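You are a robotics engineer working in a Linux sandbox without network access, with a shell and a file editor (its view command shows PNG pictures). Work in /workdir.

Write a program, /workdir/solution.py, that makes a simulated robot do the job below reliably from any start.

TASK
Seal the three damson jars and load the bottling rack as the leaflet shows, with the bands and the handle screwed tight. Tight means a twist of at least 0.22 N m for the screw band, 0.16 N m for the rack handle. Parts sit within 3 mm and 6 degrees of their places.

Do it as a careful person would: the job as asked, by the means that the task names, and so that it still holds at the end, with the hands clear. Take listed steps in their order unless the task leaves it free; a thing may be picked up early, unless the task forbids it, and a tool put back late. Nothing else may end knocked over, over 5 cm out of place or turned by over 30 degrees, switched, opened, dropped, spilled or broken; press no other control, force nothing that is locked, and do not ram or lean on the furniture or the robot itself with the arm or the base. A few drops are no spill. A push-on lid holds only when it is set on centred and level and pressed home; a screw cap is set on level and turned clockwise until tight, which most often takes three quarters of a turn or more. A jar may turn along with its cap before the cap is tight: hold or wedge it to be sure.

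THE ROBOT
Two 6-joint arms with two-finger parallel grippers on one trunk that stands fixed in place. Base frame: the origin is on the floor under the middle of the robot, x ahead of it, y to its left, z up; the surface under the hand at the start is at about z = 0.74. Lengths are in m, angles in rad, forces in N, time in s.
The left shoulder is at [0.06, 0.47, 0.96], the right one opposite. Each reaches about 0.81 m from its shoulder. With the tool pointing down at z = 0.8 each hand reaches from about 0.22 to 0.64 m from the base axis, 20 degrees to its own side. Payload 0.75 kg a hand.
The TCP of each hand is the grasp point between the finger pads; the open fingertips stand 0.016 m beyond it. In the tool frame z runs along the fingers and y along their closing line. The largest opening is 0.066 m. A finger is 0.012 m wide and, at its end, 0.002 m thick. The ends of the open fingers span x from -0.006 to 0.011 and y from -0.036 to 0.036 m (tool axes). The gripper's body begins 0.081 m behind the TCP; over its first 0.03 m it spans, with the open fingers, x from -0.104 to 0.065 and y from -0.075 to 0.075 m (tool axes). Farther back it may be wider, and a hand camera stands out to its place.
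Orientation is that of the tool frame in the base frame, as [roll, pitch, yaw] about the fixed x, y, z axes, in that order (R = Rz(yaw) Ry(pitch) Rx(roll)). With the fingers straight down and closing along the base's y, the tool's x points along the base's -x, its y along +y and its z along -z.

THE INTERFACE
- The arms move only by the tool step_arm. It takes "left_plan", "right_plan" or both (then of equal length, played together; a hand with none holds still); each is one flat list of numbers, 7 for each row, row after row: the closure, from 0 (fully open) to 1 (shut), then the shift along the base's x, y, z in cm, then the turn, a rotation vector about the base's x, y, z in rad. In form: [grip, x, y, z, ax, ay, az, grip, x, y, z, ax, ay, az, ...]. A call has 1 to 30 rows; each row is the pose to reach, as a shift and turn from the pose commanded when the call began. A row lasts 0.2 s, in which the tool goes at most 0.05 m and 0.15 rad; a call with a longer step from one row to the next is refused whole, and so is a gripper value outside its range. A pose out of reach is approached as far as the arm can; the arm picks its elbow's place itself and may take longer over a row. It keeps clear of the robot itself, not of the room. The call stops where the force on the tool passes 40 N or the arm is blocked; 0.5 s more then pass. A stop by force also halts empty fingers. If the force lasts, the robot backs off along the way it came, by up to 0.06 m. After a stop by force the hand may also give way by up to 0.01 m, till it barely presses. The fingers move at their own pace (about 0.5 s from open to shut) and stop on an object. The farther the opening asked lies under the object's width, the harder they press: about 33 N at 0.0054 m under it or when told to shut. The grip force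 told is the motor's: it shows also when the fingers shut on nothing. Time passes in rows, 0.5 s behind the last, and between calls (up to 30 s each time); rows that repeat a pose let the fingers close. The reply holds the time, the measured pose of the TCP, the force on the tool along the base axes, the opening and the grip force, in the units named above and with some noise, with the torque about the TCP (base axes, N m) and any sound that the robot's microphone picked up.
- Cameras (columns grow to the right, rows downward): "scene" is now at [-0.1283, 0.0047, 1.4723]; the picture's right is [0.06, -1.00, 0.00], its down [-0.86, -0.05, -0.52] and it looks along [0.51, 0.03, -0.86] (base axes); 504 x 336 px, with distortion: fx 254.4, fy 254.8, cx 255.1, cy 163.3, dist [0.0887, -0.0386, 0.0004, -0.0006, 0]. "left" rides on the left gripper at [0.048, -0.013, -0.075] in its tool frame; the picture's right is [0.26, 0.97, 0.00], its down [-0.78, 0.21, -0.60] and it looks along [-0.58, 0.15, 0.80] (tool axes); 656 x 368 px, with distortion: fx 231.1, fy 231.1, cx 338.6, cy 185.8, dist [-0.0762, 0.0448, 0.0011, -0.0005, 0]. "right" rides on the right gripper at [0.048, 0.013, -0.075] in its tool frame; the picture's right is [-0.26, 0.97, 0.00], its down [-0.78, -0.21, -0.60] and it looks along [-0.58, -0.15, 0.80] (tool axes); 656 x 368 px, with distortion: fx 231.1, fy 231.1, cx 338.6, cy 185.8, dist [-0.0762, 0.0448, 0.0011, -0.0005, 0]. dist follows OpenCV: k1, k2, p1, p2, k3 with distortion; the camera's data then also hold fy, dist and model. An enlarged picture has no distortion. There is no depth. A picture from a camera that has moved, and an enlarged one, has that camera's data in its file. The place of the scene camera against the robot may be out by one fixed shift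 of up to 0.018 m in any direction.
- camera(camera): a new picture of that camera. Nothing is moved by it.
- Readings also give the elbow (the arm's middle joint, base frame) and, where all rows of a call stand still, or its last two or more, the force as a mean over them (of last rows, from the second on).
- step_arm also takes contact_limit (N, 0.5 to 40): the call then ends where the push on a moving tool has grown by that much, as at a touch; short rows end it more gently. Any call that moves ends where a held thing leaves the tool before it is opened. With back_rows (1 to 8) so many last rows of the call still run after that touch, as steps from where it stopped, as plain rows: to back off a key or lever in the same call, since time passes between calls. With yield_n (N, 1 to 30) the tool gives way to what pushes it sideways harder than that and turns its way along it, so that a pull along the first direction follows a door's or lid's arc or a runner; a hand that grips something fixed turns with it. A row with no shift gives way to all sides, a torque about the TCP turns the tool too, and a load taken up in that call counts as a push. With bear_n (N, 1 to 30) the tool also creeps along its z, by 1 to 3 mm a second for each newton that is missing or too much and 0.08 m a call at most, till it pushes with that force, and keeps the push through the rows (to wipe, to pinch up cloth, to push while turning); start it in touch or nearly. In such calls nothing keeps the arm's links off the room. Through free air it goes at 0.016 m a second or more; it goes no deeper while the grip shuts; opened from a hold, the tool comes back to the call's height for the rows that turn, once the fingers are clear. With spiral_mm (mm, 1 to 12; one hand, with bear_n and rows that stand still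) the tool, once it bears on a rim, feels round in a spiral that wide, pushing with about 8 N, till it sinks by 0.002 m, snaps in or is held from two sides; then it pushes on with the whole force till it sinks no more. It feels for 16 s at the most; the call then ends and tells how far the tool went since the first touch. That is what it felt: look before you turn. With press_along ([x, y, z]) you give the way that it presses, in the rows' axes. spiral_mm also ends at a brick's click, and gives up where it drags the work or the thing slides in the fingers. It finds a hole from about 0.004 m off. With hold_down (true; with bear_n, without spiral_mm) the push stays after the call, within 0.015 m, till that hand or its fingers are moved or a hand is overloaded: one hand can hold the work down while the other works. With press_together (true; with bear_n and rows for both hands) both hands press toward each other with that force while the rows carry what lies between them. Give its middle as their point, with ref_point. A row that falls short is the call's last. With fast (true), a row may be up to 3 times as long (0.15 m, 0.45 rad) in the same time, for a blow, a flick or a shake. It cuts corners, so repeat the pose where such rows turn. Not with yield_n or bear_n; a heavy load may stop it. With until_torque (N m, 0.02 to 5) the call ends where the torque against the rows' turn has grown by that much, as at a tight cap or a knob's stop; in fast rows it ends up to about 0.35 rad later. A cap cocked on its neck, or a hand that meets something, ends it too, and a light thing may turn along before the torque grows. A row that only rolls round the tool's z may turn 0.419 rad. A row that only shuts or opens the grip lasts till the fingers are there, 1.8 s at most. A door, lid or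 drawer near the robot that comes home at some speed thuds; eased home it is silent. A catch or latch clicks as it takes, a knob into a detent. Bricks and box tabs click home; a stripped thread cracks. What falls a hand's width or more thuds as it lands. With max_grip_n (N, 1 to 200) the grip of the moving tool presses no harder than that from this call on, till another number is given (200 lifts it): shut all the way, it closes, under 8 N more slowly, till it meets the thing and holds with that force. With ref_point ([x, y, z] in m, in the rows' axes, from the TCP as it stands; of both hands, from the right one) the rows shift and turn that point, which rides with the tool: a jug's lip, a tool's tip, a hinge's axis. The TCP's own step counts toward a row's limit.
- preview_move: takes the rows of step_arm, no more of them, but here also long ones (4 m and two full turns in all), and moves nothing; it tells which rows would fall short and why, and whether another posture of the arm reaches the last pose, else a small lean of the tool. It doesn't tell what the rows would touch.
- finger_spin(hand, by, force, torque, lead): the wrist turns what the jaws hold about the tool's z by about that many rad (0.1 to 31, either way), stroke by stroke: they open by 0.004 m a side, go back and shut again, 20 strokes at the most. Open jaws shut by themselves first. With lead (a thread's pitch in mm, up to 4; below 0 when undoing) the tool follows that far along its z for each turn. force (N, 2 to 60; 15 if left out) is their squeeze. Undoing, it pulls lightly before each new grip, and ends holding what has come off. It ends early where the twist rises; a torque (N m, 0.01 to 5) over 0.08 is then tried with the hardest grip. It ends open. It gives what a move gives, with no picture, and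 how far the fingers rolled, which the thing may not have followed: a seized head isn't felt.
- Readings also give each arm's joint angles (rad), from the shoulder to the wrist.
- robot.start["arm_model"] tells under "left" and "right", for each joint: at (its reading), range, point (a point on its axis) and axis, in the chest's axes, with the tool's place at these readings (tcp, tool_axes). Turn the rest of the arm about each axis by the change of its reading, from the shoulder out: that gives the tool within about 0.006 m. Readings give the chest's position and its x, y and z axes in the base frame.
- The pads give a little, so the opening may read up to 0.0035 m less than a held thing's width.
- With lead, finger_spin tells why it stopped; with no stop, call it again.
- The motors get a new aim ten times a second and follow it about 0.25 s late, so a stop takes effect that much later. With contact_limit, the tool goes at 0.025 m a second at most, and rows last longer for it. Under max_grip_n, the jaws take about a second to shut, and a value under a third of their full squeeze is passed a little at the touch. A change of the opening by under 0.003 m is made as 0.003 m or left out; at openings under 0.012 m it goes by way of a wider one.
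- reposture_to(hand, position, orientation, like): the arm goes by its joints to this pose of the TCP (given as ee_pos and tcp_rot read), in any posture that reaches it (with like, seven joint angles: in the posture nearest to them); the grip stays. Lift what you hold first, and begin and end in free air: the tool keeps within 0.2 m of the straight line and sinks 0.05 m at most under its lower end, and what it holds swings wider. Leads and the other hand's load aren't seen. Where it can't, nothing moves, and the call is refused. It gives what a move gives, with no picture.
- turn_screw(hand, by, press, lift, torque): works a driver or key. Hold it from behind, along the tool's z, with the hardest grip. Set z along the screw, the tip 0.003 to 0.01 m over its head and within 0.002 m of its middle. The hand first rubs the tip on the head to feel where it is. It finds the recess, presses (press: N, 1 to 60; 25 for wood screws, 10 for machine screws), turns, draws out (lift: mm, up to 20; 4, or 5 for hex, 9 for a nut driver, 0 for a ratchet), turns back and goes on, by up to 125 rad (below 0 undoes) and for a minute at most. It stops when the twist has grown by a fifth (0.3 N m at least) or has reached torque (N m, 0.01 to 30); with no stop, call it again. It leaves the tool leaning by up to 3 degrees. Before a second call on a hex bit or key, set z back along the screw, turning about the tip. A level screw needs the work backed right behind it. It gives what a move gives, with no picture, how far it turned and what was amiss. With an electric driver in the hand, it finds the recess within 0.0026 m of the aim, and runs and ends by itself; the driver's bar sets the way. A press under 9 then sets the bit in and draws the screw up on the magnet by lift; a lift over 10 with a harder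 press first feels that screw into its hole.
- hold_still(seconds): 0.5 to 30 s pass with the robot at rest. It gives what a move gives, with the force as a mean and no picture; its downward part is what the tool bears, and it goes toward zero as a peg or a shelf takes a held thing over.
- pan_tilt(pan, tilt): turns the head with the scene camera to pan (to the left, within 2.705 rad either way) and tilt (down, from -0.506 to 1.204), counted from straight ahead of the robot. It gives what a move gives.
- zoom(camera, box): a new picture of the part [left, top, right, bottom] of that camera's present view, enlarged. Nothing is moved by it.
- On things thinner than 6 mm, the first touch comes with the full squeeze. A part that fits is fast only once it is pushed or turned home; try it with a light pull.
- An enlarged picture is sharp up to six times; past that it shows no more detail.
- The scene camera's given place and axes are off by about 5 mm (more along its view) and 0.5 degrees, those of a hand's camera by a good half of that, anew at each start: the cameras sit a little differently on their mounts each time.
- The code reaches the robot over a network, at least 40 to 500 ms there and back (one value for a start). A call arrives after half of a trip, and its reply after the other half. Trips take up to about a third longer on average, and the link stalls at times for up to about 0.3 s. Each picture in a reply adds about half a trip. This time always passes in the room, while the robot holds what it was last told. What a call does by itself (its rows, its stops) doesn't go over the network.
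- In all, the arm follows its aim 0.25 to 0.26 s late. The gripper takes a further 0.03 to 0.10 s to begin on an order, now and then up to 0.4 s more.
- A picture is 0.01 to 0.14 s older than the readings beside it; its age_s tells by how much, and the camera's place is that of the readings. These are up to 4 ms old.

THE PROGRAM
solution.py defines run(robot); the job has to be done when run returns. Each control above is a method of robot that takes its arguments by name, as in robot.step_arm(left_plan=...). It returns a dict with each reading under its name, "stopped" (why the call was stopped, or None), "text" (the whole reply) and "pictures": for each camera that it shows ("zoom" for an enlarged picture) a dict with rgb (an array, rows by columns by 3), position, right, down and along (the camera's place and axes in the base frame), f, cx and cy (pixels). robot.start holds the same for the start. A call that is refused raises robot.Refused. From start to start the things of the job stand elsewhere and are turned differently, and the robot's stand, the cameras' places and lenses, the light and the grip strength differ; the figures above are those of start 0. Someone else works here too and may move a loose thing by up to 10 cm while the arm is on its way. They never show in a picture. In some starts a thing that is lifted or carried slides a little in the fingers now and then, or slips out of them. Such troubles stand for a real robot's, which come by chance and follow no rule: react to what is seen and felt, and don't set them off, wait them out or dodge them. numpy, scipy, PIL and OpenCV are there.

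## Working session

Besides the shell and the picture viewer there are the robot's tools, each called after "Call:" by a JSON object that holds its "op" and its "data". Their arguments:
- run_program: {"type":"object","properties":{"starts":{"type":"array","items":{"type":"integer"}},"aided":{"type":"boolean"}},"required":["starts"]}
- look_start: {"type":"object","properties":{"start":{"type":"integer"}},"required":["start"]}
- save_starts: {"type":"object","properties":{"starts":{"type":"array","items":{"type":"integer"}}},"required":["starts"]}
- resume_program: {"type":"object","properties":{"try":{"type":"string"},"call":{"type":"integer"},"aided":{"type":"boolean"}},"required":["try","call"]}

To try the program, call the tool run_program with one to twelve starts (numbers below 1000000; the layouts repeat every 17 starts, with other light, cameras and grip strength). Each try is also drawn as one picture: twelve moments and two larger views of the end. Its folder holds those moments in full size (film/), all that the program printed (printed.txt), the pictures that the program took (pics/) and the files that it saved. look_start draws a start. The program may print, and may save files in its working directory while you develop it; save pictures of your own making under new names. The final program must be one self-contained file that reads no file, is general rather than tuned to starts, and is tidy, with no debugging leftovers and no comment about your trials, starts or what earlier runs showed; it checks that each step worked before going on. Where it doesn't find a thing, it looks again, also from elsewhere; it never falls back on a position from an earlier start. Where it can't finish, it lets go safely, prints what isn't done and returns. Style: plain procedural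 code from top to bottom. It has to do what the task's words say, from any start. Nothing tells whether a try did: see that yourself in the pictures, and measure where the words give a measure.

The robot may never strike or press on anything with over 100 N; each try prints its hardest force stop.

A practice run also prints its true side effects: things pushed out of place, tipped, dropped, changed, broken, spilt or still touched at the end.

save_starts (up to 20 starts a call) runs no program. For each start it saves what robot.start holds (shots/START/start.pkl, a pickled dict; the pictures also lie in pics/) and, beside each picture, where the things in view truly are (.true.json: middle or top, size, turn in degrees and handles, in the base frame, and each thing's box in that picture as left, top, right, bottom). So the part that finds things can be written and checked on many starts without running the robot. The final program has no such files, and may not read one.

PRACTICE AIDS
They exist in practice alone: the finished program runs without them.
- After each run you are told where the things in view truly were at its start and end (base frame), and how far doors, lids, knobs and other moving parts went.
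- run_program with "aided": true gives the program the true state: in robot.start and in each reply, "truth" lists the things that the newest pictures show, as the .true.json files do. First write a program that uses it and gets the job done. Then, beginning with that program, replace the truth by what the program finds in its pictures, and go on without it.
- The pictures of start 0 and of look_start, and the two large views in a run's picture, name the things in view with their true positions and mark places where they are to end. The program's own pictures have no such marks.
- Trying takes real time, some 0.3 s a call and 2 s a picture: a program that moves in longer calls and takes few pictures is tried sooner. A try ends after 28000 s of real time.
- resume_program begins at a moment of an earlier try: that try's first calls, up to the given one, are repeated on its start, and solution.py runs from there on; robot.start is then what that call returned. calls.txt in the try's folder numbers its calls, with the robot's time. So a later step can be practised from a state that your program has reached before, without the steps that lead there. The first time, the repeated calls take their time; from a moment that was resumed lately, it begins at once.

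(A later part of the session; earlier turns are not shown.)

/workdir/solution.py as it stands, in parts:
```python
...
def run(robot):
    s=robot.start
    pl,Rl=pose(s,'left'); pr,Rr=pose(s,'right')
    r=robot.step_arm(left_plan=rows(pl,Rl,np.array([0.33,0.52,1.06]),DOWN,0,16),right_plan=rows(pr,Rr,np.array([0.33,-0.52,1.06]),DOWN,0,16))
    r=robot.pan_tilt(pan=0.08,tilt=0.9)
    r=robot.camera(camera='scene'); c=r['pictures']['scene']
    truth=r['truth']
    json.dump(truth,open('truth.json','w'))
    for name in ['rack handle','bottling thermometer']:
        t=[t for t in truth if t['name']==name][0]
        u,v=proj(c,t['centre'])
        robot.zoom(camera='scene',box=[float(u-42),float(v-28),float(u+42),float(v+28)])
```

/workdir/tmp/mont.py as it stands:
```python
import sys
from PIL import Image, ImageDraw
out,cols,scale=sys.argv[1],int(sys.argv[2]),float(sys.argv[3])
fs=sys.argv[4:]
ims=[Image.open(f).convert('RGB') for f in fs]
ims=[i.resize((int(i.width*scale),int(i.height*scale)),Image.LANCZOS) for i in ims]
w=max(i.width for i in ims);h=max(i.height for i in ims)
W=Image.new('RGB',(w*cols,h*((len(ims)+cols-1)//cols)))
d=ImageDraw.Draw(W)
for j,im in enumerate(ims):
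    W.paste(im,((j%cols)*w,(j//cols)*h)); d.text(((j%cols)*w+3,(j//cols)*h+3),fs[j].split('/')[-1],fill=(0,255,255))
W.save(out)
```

Call:
{"op": "run_program", "data": {"starts": [0,1,2,3,4,5,6,7,8], "aided": true}}

```text
start 0: the program ran to its end; ended at 5 s after 5 calls; force stops 0; side effects: none; picture: runs/005_start0/film.png
truly, at the start (base frame, m): bottling rack middle [0.381, 0.033, 0.757], turned -87.0 degrees; damson jar middle [0.3, 0.225, 0.786], turned -71.0 degrees; rubber ring middle [0.44, -0.219, 0.759], turned -88.0 degrees; glass lid middle [0.327, -0.197, 0.745], turned 22.0 degrees; damson jar middle [0.549, -0.091, 0.786], turned -30.0 degrees; rubber ring middle [0.444, -0.304, 0.759], turned -88.0 degrees; glass lid middle [0.308, -0.326, 0.745], turned -113.0 degrees; damson jar middle [0.463, 0.206, 0.786], turned 41.0 degrees; rubber ring middle [0.446, -0.389, 0.759], turned -88.0 degrees; glass lid middle [0.637, -0.36, 0.745], turned 142.0 degrees; bottling thermometer middle [0.285, -0.191, 0.757], turned 74.0 degrees; screw band middle [0.449, 0.353, 0.751], turned -97.0 degrees; screw band middle [0.578, 0.275, 0.751], turned 77.0 degrees; screw band middle [0.578, 0.089, 0.751], turned -175.0 degrees; rack handle middle [0.362, -0.271, 0.756], turned 177.0 degrees; ring rest middle [0.443, -0.304, 0.749], turned -88.0 degrees
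truly, at the end (base frame, m): bottling rack middle [0.381, 0.033, 0.757], turned -87.0 degrees; damson jar middle [0.3, 0.225, 0.786], turned -71.0 degrees; rubber ring middle [0.44, -0.219, 0.759], turned -88.0 degrees; glass lid middle [0.327, -0.197, 0.745], turned 22.0 degrees; damson jar middle [0.549, -0.091, 0.786], turned -30.0 degrees; rubber ring middle [0.444, -0.304, 0.759], turned -88.0 degrees; glass lid middle [0.308, -0.326, 0.745], turned -113.0 degrees; damson jar middle [0.463, 0.206, 0.786], turned 41.0 degrees; rubber ring middle [0.446, -0.389, 0.759], turned -88.0 degrees; glass lid middle [0.637, -0.36, 0.745], turned 142.0 degrees; bottling thermometer middle [0.285, -0.191, 0.757], turned 74.0 degrees; screw band middle [0.449, 0.353, 0.751], turned -97.0 degrees; screw band middle [0.578, 0.275, 0.751], turned 77.0 degrees; screw band middle [0.578, 0.089, 0.751], turned -175.0 degrees; rack handle middle [0.362, -0.271, 0.756], turned 177.0 degrees; ring rest middle [0.443, -0.304, 0.749], turned -88.0 degrees

start 1: the program ran to its end; ended at 7 s after 5 calls; force stops 0; side effects: none; picture: runs/005_start1/film.png
truly, at the start (base frame, m): bottling rack middle [0.444, -0.022, 0.757], turned -94.0 degrees; damson jar middle [0.405, 0.176, 0.786], turned -22.0 degrees; rubber ring middle [0.461, -0.271, 0.759], turned -80.0 degrees; glass lid middle [0.365, -0.521, 0.745], turned 113.0 degrees; damson jar middle [0.618, -0.049, 0.786], turned 34.0 degrees; rubber ring middle [0.475, -0.355, 0.759], turned -81.0 degrees; glass lid middle [0.32, -0.217, 0.745], turned 130.0 degrees; damson jar middle [0.504, 0.227, 0.786], turned -133.0 degrees; rubber ring middle [0.491, -0.437, 0.759], turned -77.0 degrees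; glass lid middle [0.326, -0.366, 0.745], turned 92.0 degrees; bottling thermometer middle [0.374, -0.378, 0.752], turned -57.0 degrees; screw band middle [0.301, 0.446, 0.751], turned -70.0 degrees; screw band middle [0.374, 0.282, 0.751], turned 77.0 degrees; screw band middle [0.606, 0.241, 0.751], turned 137.0 degrees; rack handle middle [0.57, -0.43, 0.756], turned 35.0 degrees; ring rest middle [0.475, -0.355, 0.749], turned -80.0 degrees
truly, at the end (base frame, m): bottling rack middle [0.444, -0.022, 0.757], turned -94.0 degrees; damson jar middle [0.405, 0.176, 0.786], turned -22.0 degrees; rubber ring middle [0.461, -0.271, 0.759], turned -80.0 degrees; glass lid middle [0.365, -0.521, 0.745], turned 113.0 degrees; damson jar middle [0.618, -0.049, 0.786], turned 34.0 degrees; rubber ring middle [0.475, -0.355, 0.759], turned -81.0 degrees; glass lid middle [0.32, -0.217, 0.745], turned 130.0 degrees; damson jar middle [0.504, 0.227, 0.786], turned -133.0 degrees; rubber ring middle [0.491, -0.437, 0.759], turned -77.0 degrees; glass lid middle [0.326, -0.366, 0.745], turned 92.0 degrees; bottling thermometer middle [0.374, -0.378, 0.752], turned -57.0 degrees; screw band middle [0.301, 0.446, 0.751], turned -70.0 degrees; screw band middle [0.374, 0.282, 0.751], turned 77.0 degrees; screw band middle [0.606, 0.241, 0.751], turned 137.0 degrees; rack handle middle [0.57, -0.43, 0.756], turned 35.0 degrees; ring rest middle [0.475, -0.355, 0.749], turned -80.0 degrees

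start 2: the program ran to its end; ended at 6 s after 5 calls; force stops 0; side effects: none; picture: runs/005_start2/film.png
truly, at the start (base frame, m): bottling rack middle [0.42, 0.093, 0.757], turned 69.0 degrees; damson jar middle [0.42, 0.501, 0.786], turned -88.0 degrees; rubber ring middle [0.498, -0.141, 0.759], turned -90.0 degrees; glass lid middle [0.403, -0.407, 0.745], turned -18.0 degrees; damson jar middle [0.613, 0.006, 0.786], turned 137.0 degrees; rubber ring middle [0.498, -0.226, 0.759], turned -90.0 degrees; glass lid middle [0.356, -0.185, 0.745], turned 112.0 degrees; damson jar middle [0.402, 0.323, 0.786], turned 2.0 degrees; rubber ring middle [0.498, -0.311, 0.759], turned -90.0 degrees; glass lid middle [0.69, -0.333, 0.745], turned 59.0 degrees; bottling thermometer middle [0.403, -0.117, 0.789], turned 177.0 degrees; screw band middle [0.326, 0.439, 0.751], turned -93.0 degrees; screw band middle [0.669, 0.386, 0.751], turned -111.0 degrees; screw band middle [0.542, 0.313, 0.751], turned -23.0 degrees; rack handle middle [0.431, -0.152, 0.756], turned -28.0 degrees; ring rest middle [0.498, -0.226, 0.749], turned -90.0 degrees
truly, at the end (base frame, m): bottling rack middle [0.42, 0.093, 0.757], turned 69.0 degrees; damson jar middle [0.42, 0.501, 0.786], turned -88.0 degrees; rubber ring middle [0.498, -0.141, 0.759], turned -90.0 degrees; glass lid middle [0.403, -0.407, 0.745], turned -18.0 degrees; damson jar middle [0.613, 0.006, 0.786], turned 137.0 degrees; rubber ring middle [0.498, -0.226, 0.759], turned -90.0 degrees; glass lid middle [0.356, -0.185, 0.745], turned 112.0 degrees; damson jar middle [0.402, 0.323, 0.786], turned 2.0 degrees; rubber ring middle [0.498, -0.311, 0.759], turned -90.0 degrees; glass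 lid middle [0.69, -0.333, 0.745], turned 59.0 degrees; bottling thermometer middle [0.403, -0.117, 0.789], turned 177.0 degrees; screw band middle [0.326, 0.439, 0.751], turned -93.0 degrees; screw band middle [0.669, 0.386, 0.751], turned -111.0 degrees; screw band middle [0.542, 0.313, 0.751], turned -23.0 degrees; rack handle middle [0.431, -0.152, 0.756], turned -28.0 degrees

start 3: the program ran to its end; ended at 5 s after 5 calls; force stops 0; side effects: none; picture: runs/005_start3/film.png
truly, at the start (base frame, m): bottling rack middle [0.497, 0.093, 0.757], turned -91.0 degrees; damson jar middle [0.426, 0.261, 0.786], turned 64.0 degrees; rubber ring middle [0.499, -0.113, 0.759], turned -81.0 degrees; glass lid middle [0.414, -0.112, 0.745], turned -163.0 degrees; damson jar middle [0.616, 0.269, 0.786], turned 88.0 degrees; rubber ring middle [0.513, -0.197, 0.759], turned -81.0 degrees; glass lid middle [0.371, -0.207, 0.745], turned 165.0 degrees; damson jar middle [0.541, 0.559, 0.786], turned -156.0 degrees; rubber ring middle [0.525, -0.283, 0.759], turned -86.0 degrees; glass lid middle [0.359, -0.293, 0.745], turned -27.0 degrees; bottling thermometer middle [0.556, 0.085, 0.793], turned -138.0 degrees; screw band middle [0.394, 0.515, 0.751], turned 92.0 degrees; screw band middle [0.696, 0.484, 0.751], turned 11.0 degrees; screw band middle [0.373, 0.393, 0.751], turned -65.0 degrees; rack handle middle [0.438, -0.334, 0.756], turned 19.0 degrees; ring rest middle [0.513, -0.197, 0.749], turned -81.0 degrees
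truly, at the end (base frame, m): bottling rack middle [0.497, 0.093, 0.757], turned -91.0 degrees; damson jar middle [0.426, 0.261, 0.786], turned 64.0 degrees; rubber ring middle [0.499, -0.113, 0.759], turned -81.0 degrees; glass lid middle [0.414, -0.112, 0.745], turned -163.0 degrees; damson jar middle [0.616, 0.269, 0.786], turned 88.0 degrees; rubber ring middle [0.513, -0.197, 0.759], turned -81.0 degrees; glass lid middle [0.371, -0.207, 0.745], turned 165.0 degrees; damson jar middle [0.541, 0.559, 0.786], turned -156.0 degrees; rubber ring middle [0.525, -0.283, 0.759], turned -86.0 degrees; glass lid middle [0.359, -0.293, 0.745], turned -27.0 degrees; bottling thermometer middle [0.556, 0.085, 0.793], turned -138.0 degrees; screw band middle [0.394, 0.515, 0.751], turned 92.0 degrees; screw band middle [0.696, 0.484, 0.751], turned 11.0 degrees; screw band middle [0.373, 0.393, 0.751], turned -65.0 degrees; rack handle middle [0.438, -0.334, 0.756], turned 19.0 degrees

start 4: the program ran to its end; ended at 5 s after 5 calls; force stops 0; side effects: none; picture: runs/005_start4/film.png
truly, at the start (base frame, m): bottling rack middle [0.309, 0.125, 0.757], turned -89.0 degrees; damson jar middle [0.234, 0.395, 0.786], turned -18.0 degrees; rubber ring middle [0.357, -0.051, 0.759], turned -92.0 degrees; glass lid middle [0.467, 0.032, 0.745], turned -79.0 degrees; damson jar middle [0.535, 0.279, 0.786], turned -166.0 degrees; rubber ring middle [0.354, -0.136, 0.759], turned -92.0 degrees; glass lid middle [0.26, -0.182, 0.745], turned 77.0 degrees; damson jar middle [0.502, 0.438, 0.786], turned 82.0 degrees; rubber ring middle [0.351, -0.221, 0.759], turned -92.0 degrees; glass lid middle [0.342, -0.349, 0.745], turned 8.0 degrees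; bottling thermometer middle [0.513, 0.081, 0.753], turned 36.0 degrees; screw band middle [0.423, 0.336, 0.751], turned 137.0 degrees; screw band middle [0.357, 0.501, 0.751], turned -81.0 degrees; screw band middle [0.315, 0.623, 0.751], turned 89.0 degrees; rack handle middle [0.325, -0.165, 0.764], turned 34.0 degrees; ring rest middle [0.354, -0.136, 0.749], turned -92.0 degrees
truly, at the end (base frame, m): bottling rack middle [0.309, 0.125, 0.757], turned -89.0 degrees; damson jar middle [0.234, 0.395, 0.786], turned -18.0 degrees; rubber ring middle [0.357, -0.051, 0.759], turned -92.0 degrees; glass lid middle [0.467, 0.032, 0.745], turned -79.0 degrees; damson jar middle [0.535, 0.279, 0.786], turned -166.0 degrees; rubber ring middle [0.354, -0.136, 0.759], turned -92.0 degrees; glass lid middle [0.26, -0.182, 0.745], turned 77.0 degrees; damson jar middle [0.502, 0.438, 0.786], turned 82.0 degrees; rubber ring middle [0.351, -0.221, 0.759], turned -92.0 degrees; glass lid middle [0.342, -0.349, 0.745], turned 8.0 degrees; bottling thermometer middle [0.513, 0.081, 0.753], turned 36.0 degrees; screw band middle [0.423, 0.336, 0.751], turned 137.0 degrees; screw band middle [0.357, 0.501, 0.751], turned -81.0 degrees; screw band middle [0.315, 0.623, 0.751], turned 89.0 degrees; rack handle middle [0.325, -0.165, 0.764], turned 34.0 degrees

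start 5: the program ran to its end; ended at 6 s after 5 calls; force stops 0; side effects: none; picture: runs/005_start5/film.png
truly, at the start (base frame, m): bottling rack middle [0.38, 0.111, 0.757], turned 3.0 degrees; damson jar middle [0.324, 0.297, 0.786], turned -104.0 degrees; rubber ring middle [0.451, -0.161, 0.759], turned -82.0 degrees; glass lid middle [0.581, 0.18, 0.745], turned 84.0 degrees; damson jar middle [0.548, 0.062, 0.786], turned 120.0 degrees; rubber ring middle [0.526, -0.231, 0.763], turned -2.0 degrees; glass lid middle [0.306, -0.091, 0.745], turned 70.0 degrees; damson jar middle [0.45, 0.516, 0.786], turned -170.0 degrees; rubber ring middle [0.474, -0.329, 0.759], turned -82.0 degrees; glass lid middle [0.338, -0.34, 0.745], turned -70.0 degrees; bottling thermometer middle [0.537, -0.176, 0.752], turned -16.0 degrees; screw band middle [0.543, 0.27, 0.751], turned 93.0 degrees; screw band middle [0.355, 0.417, 0.751], turned -2.0 degrees; screw band middle [0.464, 0.374, 0.751], turned -82.0 degrees; rack handle middle [0.542, -0.06, 0.756], turned -85.0 degrees; ring rest middle [0.462, -0.245, 0.749], turned -82.0 degrees
truly, at the end (base frame, m): bottling rack middle [0.38, 0.111, 0.757], turned 3.0 degrees; damson jar middle [0.324, 0.297, 0.786], turned -104.0 degrees; rubber ring middle [0.451, -0.161, 0.759], turned -82.0 degrees; glass lid middle [0.581, 0.18, 0.745], turned 84.0 degrees; damson jar middle [0.548, 0.062, 0.786], turned 120.0 degrees; rubber ring middle [0.526, -0.231, 0.763], turned -2.0 degrees; glass lid middle [0.306, -0.091, 0.745], turned 70.0 degrees; damson jar middle [0.45, 0.516, 0.786], turned -170.0 degrees; rubber ring middle [0.474, -0.329, 0.759], turned -82.0 degrees; glass lid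 middle [0.338, -0.34, 0.745], turned -70.0 degrees; bottling thermometer middle [0.537, -0.176, 0.752], turned -16.0 degrees; screw band middle [0.543, 0.27, 0.751], turned 93.0 degrees; screw band middle [0.355, 0.417, 0.751], turned -2.0 degrees; screw band middle [0.464, 0.374, 0.751], turned -82.0 degrees; rack handle middle [0.542, -0.06, 0.756], turned -85.0 degrees; ring rest middle [0.462, -0.245, 0.749], turned -82.0 degrees

start 6: the program ran to its end; ended at 6 s after 5 calls; force stops 0; side effects: none; picture: runs/005_start6/film.png
truly, at the start (base frame, m): bottling rack middle [0.4, 0.04, 0.757], turned -90.0 degrees; damson jar middle [0.383, 0.217, 0.786], turned 174.0 degrees; rubber ring middle [0.425, -0.165, 0.759], turned -90.0 degrees; glass lid middle [0.336, -0.108, 0.745], turned -93.0 degrees; damson jar middle [0.463, 0.194, 0.786], turned -1.0 degrees; rubber ring middle [0.425, -0.25, 0.761], turned -92.0 degrees; glass lid middle [0.317, -0.191, 0.745], turned -154.0 degrees; damson jar middle [0.563, 0.087, 0.786], turned -42.0 degrees; rubber ring middle [0.425, -0.335, 0.759], turned -90.0 degrees; glass lid middle [0.547, -0.373, 0.745], turned -175.0 degrees; bottling thermometer middle [0.429, -0.25, 0.765], turned 104.0 degrees; screw band middle [0.414, 0.381, 0.751], turned 6.0 degrees; screw band middle [0.533, 0.383, 0.751], turned 87.0 degrees; screw band middle [0.248, 0.245, 0.751], turned 0.0 degrees; rack handle middle [0.561, -0.219, 0.768], turned -100.0 degrees; ring rest middle [0.425, -0.25, 0.749], turned -90.0 degrees
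truly, at the end (base frame, m): bottling rack middle [0.4, 0.04, 0.757], turned -90.0 degrees; damson jar middle [0.383, 0.217, 0.786], turned 174.0 degrees; rubber ring middle [0.425, -0.165, 0.759], turned -90.0 degrees; glass lid middle [0.336, -0.108, 0.745], turned -93.0 degrees; damson jar middle [0.463, 0.194, 0.786], turned -1.0 degrees; rubber ring middle [0.425, -0.25, 0.761], turned -92.0 degrees; glass lid middle [0.317, -0.191, 0.745], turned -154.0 degrees; damson jar middle [0.563, 0.087, 0.786], turned -42.0 degrees; rubber ring middle [0.425, -0.335, 0.759], turned -90.0 degrees; glass lid middle [0.547, -0.373, 0.745], turned -175.0 degrees; bottling thermometer middle [0.429, -0.25, 0.765], turned 104.0 degrees; screw band middle [0.414, 0.381, 0.751], turned 6.0 degrees; screw band middle [0.533, 0.383, 0.751], turned 87.0 degrees; screw band middle [0.248, 0.245, 0.751], turned 0.0 degrees; rack handle middle [0.561, -0.219, 0.768], turned -100.0 degrees; ring rest middle [0.425, -0.25, 0.749], turned -90.0 degrees

start 7: the program ran to its end; ended at 5 s after 5 calls; force stops 0; side effects: none; picture: runs/005_start7/film.png
truly, at the start (base frame, m): bottling rack middle [0.444, 0.119, 0.757], turned 91.0 degrees; damson jar middle [0.615, 0.222, 0.786], turned 53.0 degrees; rubber ring middle [0.43, -0.049, 0.759], turned -87.0 degrees; glass lid middle [0.292, -0.106, 0.745], turned 147.0 degrees; damson jar middle [0.453, 0.567, 0.786], turned -3.0 degrees; rubber ring middle [0.435, -0.134, 0.759], turned -87.0 degrees; glass lid middle [0.434, -0.368, 0.745], turned -85.0 degrees; damson jar middle [0.482, 0.44, 0.786], turned 81.0 degrees; rubber ring middle [0.44, -0.219, 0.759], turned -87.0 degrees; glass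 lid middle [0.65, -0.284, 0.745], turned -12.0 degrees; bottling thermometer middle [0.558, -0.072, 0.762], turned 142.0 degrees; screw band middle [0.397, 0.482, 0.751], turned 173.0 degrees; screw band middle [0.312, 0.296, 0.751], turned 19.0 degrees; screw band middle [0.595, 0.478, 0.751], turned -83.0 degrees; rack handle middle [0.653, -0.113, 0.756], turned 25.0 degrees; ring rest middle [0.435, -0.134, 0.749], turned -87.0 degrees
truly, at the end (base frame, m): bottling rack middle [0.444, 0.119, 0.757], turned 91.0 degrees; damson jar middle [0.615, 0.222, 0.786], turned 53.0 degrees; rubber ring middle [0.43, -0.049, 0.759], turned -87.0 degrees; glass lid middle [0.292, -0.106, 0.745], turned 147.0 degrees; damson jar middle [0.453, 0.567, 0.786], turned -3.0 degrees; rubber ring middle [0.435, -0.134, 0.759], turned -87.0 degrees; glass lid middle [0.434, -0.368, 0.745], turned -85.0 degrees; damson jar middle [0.482, 0.44, 0.786], turned 81.0 degrees; rubber ring middle [0.44, -0.219, 0.759], turned -87.0 degrees; glass lid middle [0.65, -0.284, 0.745], turned -12.0 degrees; bottling thermometer middle [0.558, -0.072, 0.762], turned 142.0 degrees; screw band middle [0.397, 0.482, 0.751], turned 173.0 degrees; screw band middle [0.312, 0.296, 0.751], turned 19.0 degrees; screw band middle [0.595, 0.478, 0.751], turned -83.0 degrees; rack handle middle [0.653, -0.113, 0.756], turned 25.0 degrees

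start 8: the program ran to its end; ended at 8 s after 5 calls; force stops 0; side effects: none; picture: runs/005_start8/film.png
truly, at the start (base frame, m): bottling rack middle [0.373, -0.029, 0.757], turned -96.0 degrees; damson jar middle [0.578, 0.202, 0.786], turned 71.0 degrees; rubber ring middle [0.509, -0.22, 0.759], turned -90.0 degrees; glass lid middle [0.386, -0.336, 0.745], turned 178.0 degrees; damson jar middle [0.371, 0.208, 0.786], turned -15.0 degrees; rubber ring middle [0.509, -0.305, 0.759], turned -90.0 degrees; glass lid middle [0.284, -0.206, 0.745], turned -162.0 degrees; damson jar middle [0.644, 0.058, 0.786], turned 86.0 degrees; rubber ring middle [0.51, -0.39, 0.759], turned -90.0 degrees; glass lid middle [0.704, -0.369, 0.745], turned -108.0 degrees; bottling thermometer middle [0.382, -0.315, 0.758], turned 20.0 degrees; screw band middle [0.337, 0.332, 0.751], turned 166.0 degrees; screw band middle [0.516, 0.328, 0.751], turned -114.0 degrees; screw band middle [0.48, 0.23, 0.751], turned -50.0 degrees; rack handle middle [0.536, 0.087, 0.756], turned -109.0 degrees; ring rest middle [0.509, -0.305, 0.749], turned -90.0 degrees
truly, at the end (base frame, m): bottling rack middle [0.373, -0.029, 0.757], turned -96.0 degrees; damson jar middle [0.578, 0.202, 0.786], turned 71.0 degrees; rubber ring middle [0.509, -0.22, 0.759], turned -90.0 degrees; glass lid middle [0.386, -0.336, 0.745], turned 178.0 degrees; damson jar middle [0.371, 0.208, 0.786], turned -15.0 degrees; rubber ring middle [0.509, -0.305, 0.759], turned -90.0 degrees; glass lid middle [0.284, -0.206, 0.745], turned -162.0 degrees; damson jar middle [0.644, 0.058, 0.786], turned 86.0 degrees; rubber ring middle [0.51, -0.39, 0.759], turned -90.0 degrees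; glass lid middle [0.704, -0.369, 0.745], turned -108.0 degrees; bottling thermometer middle [0.382, -0.315, 0.758], turned 20.0 degrees; screw band middle [0.337, 0.332, 0.751], turned 166.0 degrees; screw band middle [0.516, 0.328, 0.751], turned -114.0 degrees; screw band middle [0.48, 0.23, 0.751], turned -50.0 degrees; rack handle middle [0.536, 0.087, 0.756], turned -109.0 degrees; ring rest middle [0.509, -0.305, 0.749], turned -90.0 degrees
```

```bash
cd /workdir; python3 tmp/mont.py tmp/a.png 4 0.95 runs/005_start{0,1,2,4,5,6,7,8}/pics/00[45]_zoom.png
```

```text
(no output)
```

View /workdir/tmp/a.png

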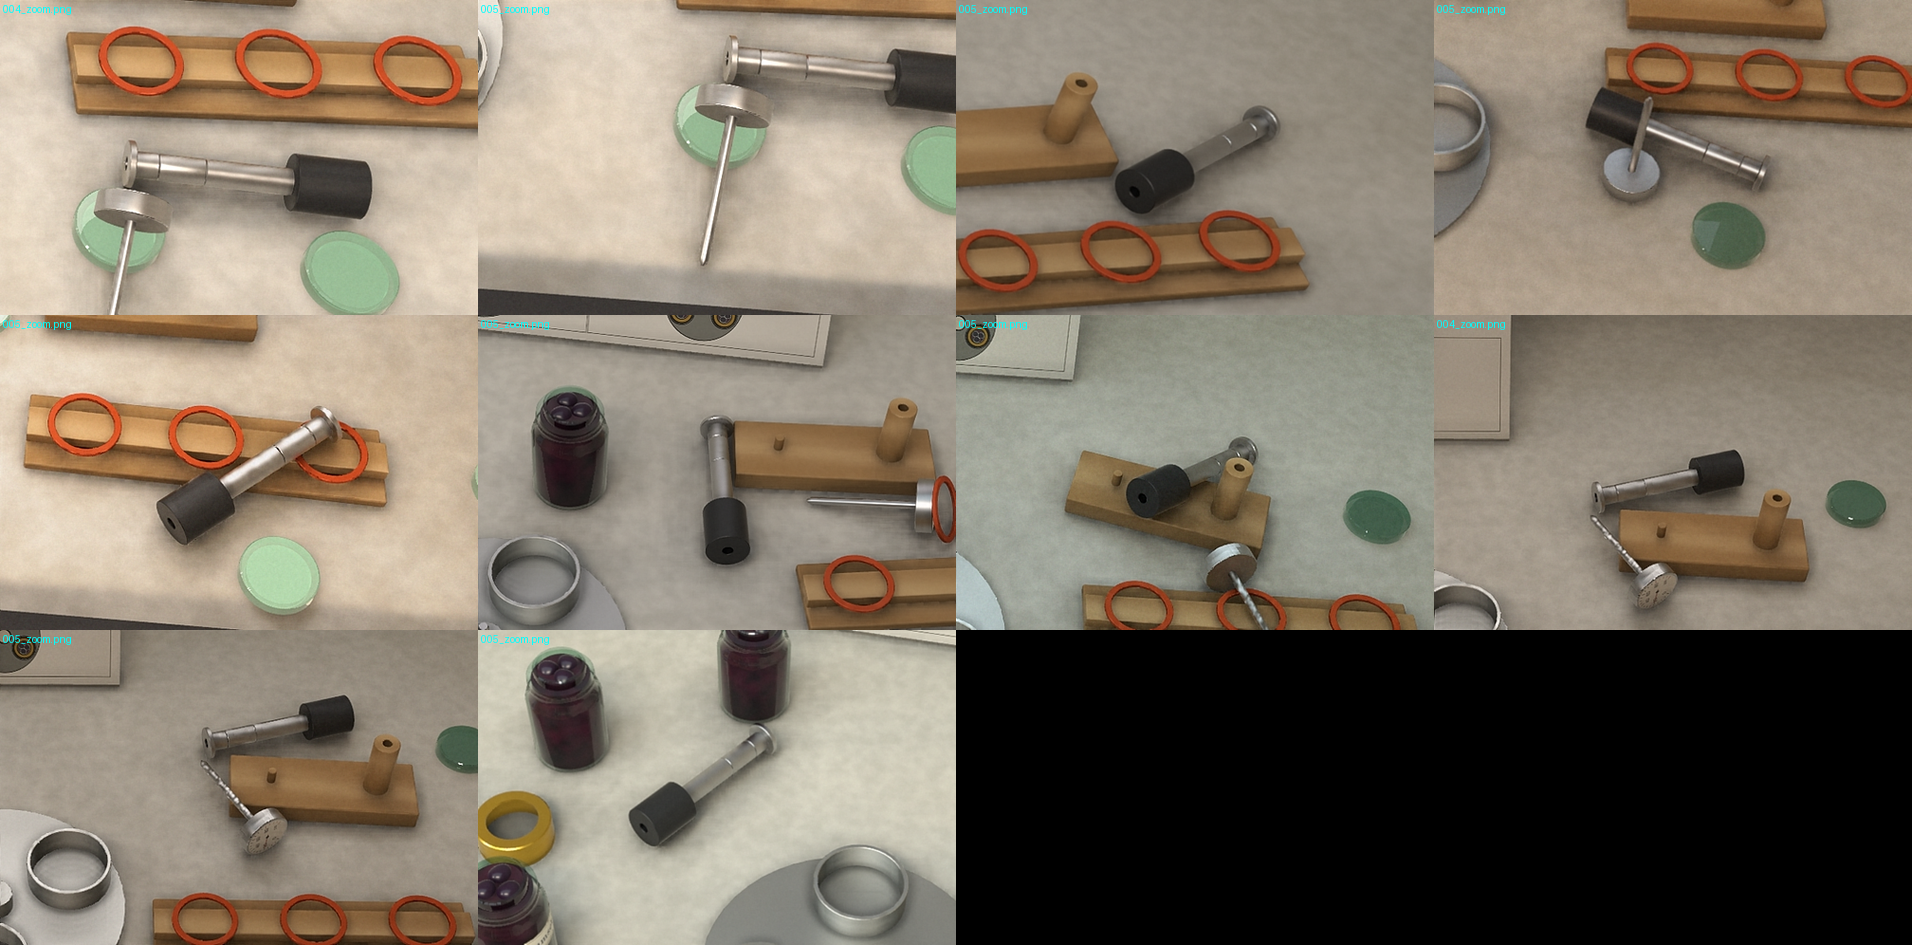

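```bash
cd /workdir; ls runs/005_start1 runs/005_start1/pics runs/005_start0/pics; cat runs/005_start1/calls.txt; du -sh runs; df -h /workdir | tail -1
```

```text
runs/005_start0/pics:
000_left.json
000_left.png
000_right.json
000_right.png
000_scene.json
000_scene.png
003_scene.json
003_scene.png
004_zoom.json
004_zoom.png
005_zoom.json
005_zoom.png

runs/005_start1:
calls.txt
film
film.png
pics
printed.txt
solution.py
truth.json

runs/005_start1/pics:
000_left.json
000_left.png
000_right.json
000_right.png
000_scene.json
000_scene.png
004_scene.json
004_scene.png
005_zoom.json
005_zoom.png
006_zoom.json
006_zoom.png
1 3.9 s step_arm
2 5.4 s pan_tilt
3 5.7 s camera
4 6.2 s zoom
5 6.8 s zoom
55M	runs
/dev/vda        252G  1.5G   80G   2% /
```

```bash
cd /workdir; cat > dev/kin.py <<'E'
import numpy as np, json, pickle, time
from scipy.spatial.transform import Rotation as Rot
DOWN=np.array([[-1.,0,0],[0,1,0],[0,0,-1]])
SIDE={'left':-1,'right':1}
TOOL=np.array([[0,0,1.],[0,1,0],[-1,0,0]])
LIM=np.array([[-3.05,3.05],[-1.815,1.221],[0.035,3.106],[-3.05,3.05],[-1.83,2.199],[-3.05,3.05]])
def rx(a): c,s=np.cos(a),np.sin(a); return np.array([[1,0,0],[0,c,-s],[0,s,c]])
def ry(a): c,s=np.cos(a),np.sin(a); return np.array([[c,0,s],[0,1,0],[-s,0,c]])
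def rz(a): c,s=np.cos(a),np.sin(a); return np.array([[c,-s,0],[s,c,0],[0,0,1]])
def rotv(v): return Rot.from_rotvec(v).as_matrix()
def logr(R): return Rot.from_matrix(R).as_rotvec()
def unit(v): v=np.asarray(v,float); return v/np.linalg.norm(v)
def shoulder(h): return np.array([0.06,-0.47*SIDE[h],0.96])
def chain(h,q):
    s=SIDE[h]; p0=shoulder(h)
    A=rz(s*q[0]); B=A@ry(q[1]); e=p0+B@[0.05955,0,0.3]
    C=B@ry(q[2]-np.pi/2); w=e+C@[0.3,0,0]
    D=C@rx(s*q[3]); E=D@ry(q[4]); F=E@rx(s*q[5])
    p=w+F@[0.1997,0,0]
    axes=np.array([[0,0,s],A[:,1],A[:,1],s*C[:,0],D[:,1],s*E[:,0]])
    pts=np.array([p0,p0,e,w,w,w])
    return p,F@TOOL,axes,pts
def fk(h,q): return chain(h,q)[:2]
def jac(h,q):
    p,R,ax,pt=chain(h,q)
    return np.vstack([np.cross(ax,p-pt).T,ax.T])
def ik(h,p,R,near=None):
    s=SIDE[h]; F=R@TOOL.T; w=p-0.1997*F[:,0]-shoulder(h)
    q0=np.arctan2(w[1],w[0]); r=np.hypot(w[0],w[1]); d=np.hypot(r,w[2])
    a=np.hypot(0.3,0.05955); b=0.3; off=np.arctan2(0.05955,0.3)
    if d>a+b-1e-4 or d<0.05: return None
    al=np.arccos(np.clip((a*a+d*d-b*b)/(2*a*d),-1,1)); ga=np.arccos(np.clip((a*a+b*b-d*d)/(2*a*b),-1,1))
    q1=np.arctan2(r,w[2])-al-off; q2=np.pi-ga+off
    M=(rz(q0)@ry(q1+q2-np.pi/2)).T@F
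    out=[]
    for sg in (1,-1):
        q4=sg*np.arccos(np.clip(M[0,0],-1,1))
        q3=np.arctan2(sg*M[1,0],-sg*M[2,0]); q5=np.arctan2(sg*M[0,1],sg*M[0,2])
        out.append(np.array([s*q0,q1,q2,s*q3,q4,s*q5]))
    if near is None: return out[0]
    return min(out,key=lambda q:np.abs(q-near)[3:5].sum())
def pose(r,h):
    return np.array(r[h+'_ee_pos']), Rot.from_euler('xyz',r[h+'_tcp_rot']).as_matrix()
def joints(r,h): return np.delete(np.array(r[h+'_joint angles']),2)
def proj(c,P):
    d=np.asarray(P)-c['position']; z=d@c['along']; x=d@c['right']/z; y=d@c['down']/z
    if 'dist' in c:
        k1,k2,p1,p2,k3=c['dist']; r2=x*x+y*y; k=1+k1*r2+k2*r2*r2+k3*r2**3
        x,y=x*k+2*p1*x*y+p2*(r2+2*x*x), y*k+p1*(r2+2*y*y)+2*p2*x*y
    return np.stack([c['cx']+c['f']*x,c['cy']+c.get('fy',c['f'])*y],-1)
def aim(h,p,tilt=0.0,spin=0.0,side=0.0):
    d=np.asarray(p)-shoulder(h); az=np.arctan2(d[1],d[0])
    return rz(az)@rx(side)@ry(-tilt)@rz(spin)@DOWN
E
cat > dev/x.py <<'E'
LOG=[]; CMD={}; GRIP={'left':0.,'right':0.}; ST={}
def call(name,tag='',**k):
    r=getattr(ST['robot'],name)(**k)
    if 'left_ee_pos' in r: ST['r']=r
    LOG.append(dict(name=name,tag=tag,args=k,r={a:b for a,b in r.items() if a!='text' or name not in('camera','zoom')},state={a:b for a,b in ST['r'].items() if a not in('pictures','text','truth')},cmd={h:(c[0].copy(),c[1].copy()) for h,c in CMD.items()}))
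    return r
def begin(robot):
    ST['robot']=robot; ST['r']=robot.start
    for h in SIDE: CMD[h]=pose(robot.start,h)
def end(): pickle.dump(LOG,open('log.pkl','wb'))
def repost(h,p,R,tag=''):
    CMD[h]=(np.array(p,float),R)
    q=ik(h,np.array(p,float),R)
    return call('reposture_to',tag,hand=h,position=[float(x) for x in p],orientation=[float(x) for x in Rot.from_matrix(R).as_euler('xyz')],like=[float(x) for x in np.insert(q,2,0)])
def path(h,poses,g=None,tag='',**k):
    p0,R0=CMD[h]
    if g is not None: GRIP[h]=g
    out=[]
    for p,R in poses: out+=[GRIP[h],*(100*(p-p0)),*logr(R@R0.T)]
    CMD[h]=(np.array(poses[-1][0],float),poses[-1][1])
    return call('step_arm',tag,**{h+'_plan':[float(x) for x in out]},**k)
def line(p0,R0,p1,R1,v=0.035,w=0.12,n=1):
    p1=np.array(p1,float); d=p1-p0; rv=logr(R1@R0.T)
    n=int(max(n,np.ceil(np.linalg.norm(d)/v),np.ceil(np.linalg.norm(rv)/w)))
    return [(p0+d*i/n,rotv(rv*i/n)@R0) for i in range(1,n+1)]
def go(h,p,R=None,g=None,tag='',v=0.035,w=0.12,hold=0,n=1,**k):
    R=CMD[h][1] if R is None else R
    L=line(*CMD[h],p,R,v,w,n); L+=[L[-1]]*hold
    while L:
        r=path(h,L[:30],g,tag,**k); L=L[30:]
        if r['stopped']: print('STOP',tag,r['stopped']); break
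    return r
def park(h): return go(h,[0.33,-0.52*SIDE[h],1.06],DOWN)
def truth(name,r=None): return [t for t in (r or ST['robot'].start)['truth'] if t['name']==name]
def zoom_at(cam,c,P,half,tag=''):
    u,v=proj(c,np.array(P,float)); H,W=c['rgb'].shape[:2]; hv=half*H/W
    u=np.clip(u,half,W-half); v=np.clip(v,hv,H-hv)
    return call('zoom',tag,camera=cam,box=[float(u-half),float(v-hv),float(u+half),float(v+hv)])['pictures']['zoom']
E
cat > dev/t1.py <<'E'
def run(robot):
    begin(robot); rng=np.random.default_rng(1)
    park('left'); park('right')
    call('pan_tilt',pan=0.08,tilt=0.9)
    r=call('camera','scene',camera='scene'); c=r['pictures']['scene']
    T={n:truth(n,r) for n in ['bottling rack','damson jar','screw band','glass lid','rubber ring','rack handle','bottling thermometer']}
    for n in T: zoom_at('scene',c,T[n][0]['centre'],42,n)
    rack=np.array(T['bottling rack'][0]['centre'])
    for h in ['left','right']:
        repost(h,[0.33,-0.52*SIDE[h],1.06],DOWN)
        go(h,rack+[0,0,0.22],aim(h,rack,0.1))
        for i in range(22):
            while True:
                tilt=rng.uniform(-0.15,0.9); spin=rng.uniform(-1.3,1.3); side=rng.uniform(-0.3,0.3)*(i%2)
                R=aim(h,rack,tilt,spin,side); dist=rng.uniform(0.17,0.27)
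                view=R@unit([-0.3,0,0.95]); p=rack-dist*view-R@[0.048,0,-0.075]
                q=ik(h,p,R)
                if q is not None and p[2]>0.87 and q[2]>0.5 and (q>LIM[:,0]+.2).all() and (q<LIM[:,1]-.2).all() and q[4]>0.35: break
            go(h,p,R,tag='big')
            call('camera','cal',camera=h)
            if i%4==0:
                call('hold_still','hold',seconds=1.0)
                for k in range(6):
                    go(h,CMD[h][0]+rng.normal(size=3)*0.004,tag='small')
                call('camera','cal',camera=h)
        go(h,rack+[0,0,0.22],aim(h,rack,0.1))
        for ax in range(3):
            for sgn in (1,-1,1):
                for k in range(8):
                    go(h,CMD[h][0]+np.eye(3)[ax]*sgn*0.002,tag='hyst%d'%ax)
        park(h)
        for g in (0,0.3,0.6,1.0,0):
            go(h,CMD[h][0],g=g,tag='grip'); call('camera','finger',camera=h)
    end()
E
cat dev/kin.py dev/x.py dev/t1.py > solution.py; python3 - <<'E'
import sys,pickle; sys.path.insert(0,'/workdir/dev')
from kin import *
for i in range(5):
    d=pickle.load(open(f'/workdir/shots/{i}/start.pkl','rb'))
    for h in SIDE:
        q=np.delete(d['arm_model'][h]['at'],2); p,R=fk(h,q); p2,R2=pose(d,h)
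        print(h,np.round((p-p2)*1000,2),np.round(logr(R@R2.T),4),np.round(ik(h,p2,R2)-q,4))
E
```

```text
left [-0.01 -0.08  0.35] [-0.0006  0.0008 -0.0015] [ 0.0003 -0.0003  0.0016 -0.001  -0.0011  0.0018]
right [-0.11  0.04  0.19] [0.001  0.0014 0.0005] [ 0.0006 -0.0003  0.0009 -0.0016 -0.0014  0.0011]
left [-0.14  0.06 -0.03] [0.     0.0017 0.0001] [ 0.0004 -0.0002  0.0003 -0.0015 -0.0008  0.0002]
right [-0.3  -0.09  0.12] [0.0007 0.0002 0.0004] [ 0.0003  0.0012 -0.001  -0.0008 -0.      0.0009]
left [-0.25  0.15  0.02] [ 0.0006  0.0005 -0.0001] [-0.0003  0.0004 -0.0006 -0.0001 -0.0006 -0.0002]
right [0.01 0.06 0.21] [0.0007 0.0013 0.0003] [ 0.0006 -0.0004  0.0013 -0.0014 -0.0014  0.0011]
left [-0.19  0.19  0.07] [-0.0002 -0.      0.0005] [ 0.0008  0.      0.0002 -0.0002 -0.0004  0.0004]
right [-0.07 -0.08  0.13] [0.0004 0.0004 0.0006] [ 0.0002  0.0005 -0.0003 -0.0006 -0.0001  0.0008]
left [-0.03  0.25  0.01] [ 0.0008  0.0002 -0.0001] [ 0.0002  0.0001 -0.0001  0.0006 -0.0005  0.0002]
right [-0.18 -0.02 -0.01] [0.0003 0.0013 0.0013] [ 0.0002  0.     -0.0001 -0.0012 -0.0006  0.0015]
```

Call:
{"op": "run_program", "data": {"starts": [0,25], "aided": true}}

```text
start 0: the program ran to its end; ended at 333 s after 367 calls; force stops 0; side effects: none; picture: runs/006_start0/film.png
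truly, at the start (base frame, m): bottling rack middle [0.381, 0.033, 0.757], turned -87.0 degrees; damson jar middle [0.3, 0.225, 0.786], turned -71.0 degrees; rubber ring middle [0.44, -0.219, 0.759], turned -88.0 degrees; glass lid middle [0.327, -0.197, 0.745], turned 22.0 degrees; damson jar middle [0.549, -0.091, 0.786], turned -30.0 degrees; rubber ring middle [0.444, -0.304, 0.759], turned -88.0 degrees; glass lid middle [0.308, -0.326, 0.745], turned -113.0 degrees; damson jar middle [0.463, 0.206, 0.786], turned 41.0 degrees; rubber ring middle [0.446, -0.389, 0.759], turned -88.0 degrees; glass lid middle [0.637, -0.36, 0.745], turned 142.0 degrees; bottling thermometer middle [0.285, -0.191, 0.757], turned 74.0 degrees; screw band middle [0.449, 0.353, 0.751], turned -97.0 degrees; screw band middle [0.578, 0.275, 0.751], turned 77.0 degrees; screw band middle [0.578, 0.089, 0.751], turned -175.0 degrees; rack handle middle [0.362, -0.271, 0.756], turned 177.0 degrees; ring rest middle [0.443, -0.304, 0.749], turned -88.0 degrees
truly, at the end (base frame, m): bottling rack middle [0.381, 0.033, 0.757], turned -87.0 degrees; damson jar middle [0.3, 0.225, 0.786], turned -71.0 degrees; rubber ring middle [0.44, -0.219, 0.759], turned -88.0 degrees; glass lid middle [0.327, -0.197, 0.745], turned 22.0 degrees; damson jar middle [0.549, -0.091, 0.786], turned -30.0 degrees; rubber ring middle [0.444, -0.304, 0.759], turned -88.0 degrees; glass lid middle [0.308, -0.326, 0.745], turned -113.0 degrees; damson jar middle [0.463, 0.206, 0.786], turned 41.0 degrees; rubber ring middle [0.446, -0.389, 0.759], turned -88.0 degrees; glass lid middle [0.637, -0.36, 0.745], turned 142.0 degrees; bottling thermometer middle [0.285, -0.191, 0.757], turned 74.0 degrees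; screw band middle [0.449, 0.353, 0.751], turned -97.0 degrees; screw band middle [0.578, 0.275, 0.751], turned 77.0 degrees; screw band middle [0.578, 0.089, 0.751], turned -175.0 degrees; rack handle middle [0.362, -0.271, 0.756], turned 177.0 degrees; ring rest middle [0.443, -0.304, 0.749], turned -88.0 degrees

start 25: the program ran to its end; ended at 356 s after 367 calls; force stops 0; side effects: none; picture: runs/006_start25/film.png
truly, at the start (base frame, m): bottling rack middle [0.373, -0.029, 0.757], turned -96.0 degrees; damson jar middle [0.578, 0.202, 0.786], turned 71.0 degrees; rubber ring middle [0.509, -0.22, 0.759], turned -90.0 degrees; glass lid middle [0.386, -0.336, 0.745], turned 178.0 degrees; damson jar middle [0.371, 0.208, 0.786], turned -15.0 degrees; rubber ring middle [0.509, -0.305, 0.759], turned -90.0 degrees; glass lid middle [0.284, -0.206, 0.745], turned -162.0 degrees; damson jar middle [0.644, 0.058, 0.786], turned 86.0 degrees; rubber ring middle [0.51, -0.39, 0.759], turned -90.0 degrees; glass lid middle [0.705, -0.368, 0.745], turned -108.0 degrees; bottling thermometer middle [0.382, -0.315, 0.758], turned 20.0 degrees; screw band middle [0.337, 0.332, 0.751], turned 166.0 degrees; screw band middle [0.516, 0.328, 0.751], turned -114.0 degrees; screw band middle [0.48, 0.23, 0.751], turned -50.0 degrees; rack handle middle [0.535, 0.087, 0.756], turned -109.0 degrees; ring rest middle [0.509, -0.305, 0.749], turned -90.0 degrees
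truly, at the end (base frame, m): bottling rack middle [0.373, -0.029, 0.757], turned -96.0 degrees; damson jar middle [0.578, 0.202, 0.786], turned 71.0 degrees; rubber ring middle [0.509, -0.22, 0.759], turned -90.0 degrees; glass lid middle [0.386, -0.336, 0.745], turned 178.0 degrees; damson jar middle [0.371, 0.208, 0.786], turned -15.0 degrees; rubber ring middle [0.509, -0.305, 0.759], turned -90.0 degrees; glass lid middle [0.284, -0.206, 0.745], turned -162.0 degrees; damson jar middle [0.644, 0.058, 0.786], turned 86.0 degrees; rubber ring middle [0.51, -0.39, 0.759], turned -90.0 degrees; glass lid middle [0.705, -0.368, 0.745], turned -108.0 degrees; bottling thermometer middle [0.382, -0.315, 0.758], turned 20.0 degrees; screw band middle [0.337, 0.332, 0.751], turned 166.0 degrees; screw band middle [0.516, 0.328, 0.751], turned -114.0 degrees; screw band middle [0.48, 0.23, 0.751], turned -50.0 degrees; rack handle middle [0.535, 0.087, 0.756], turned -109.0 degrees; ring rest middle [0.509, -0.305, 0.749], turned -90.0 degrees
```

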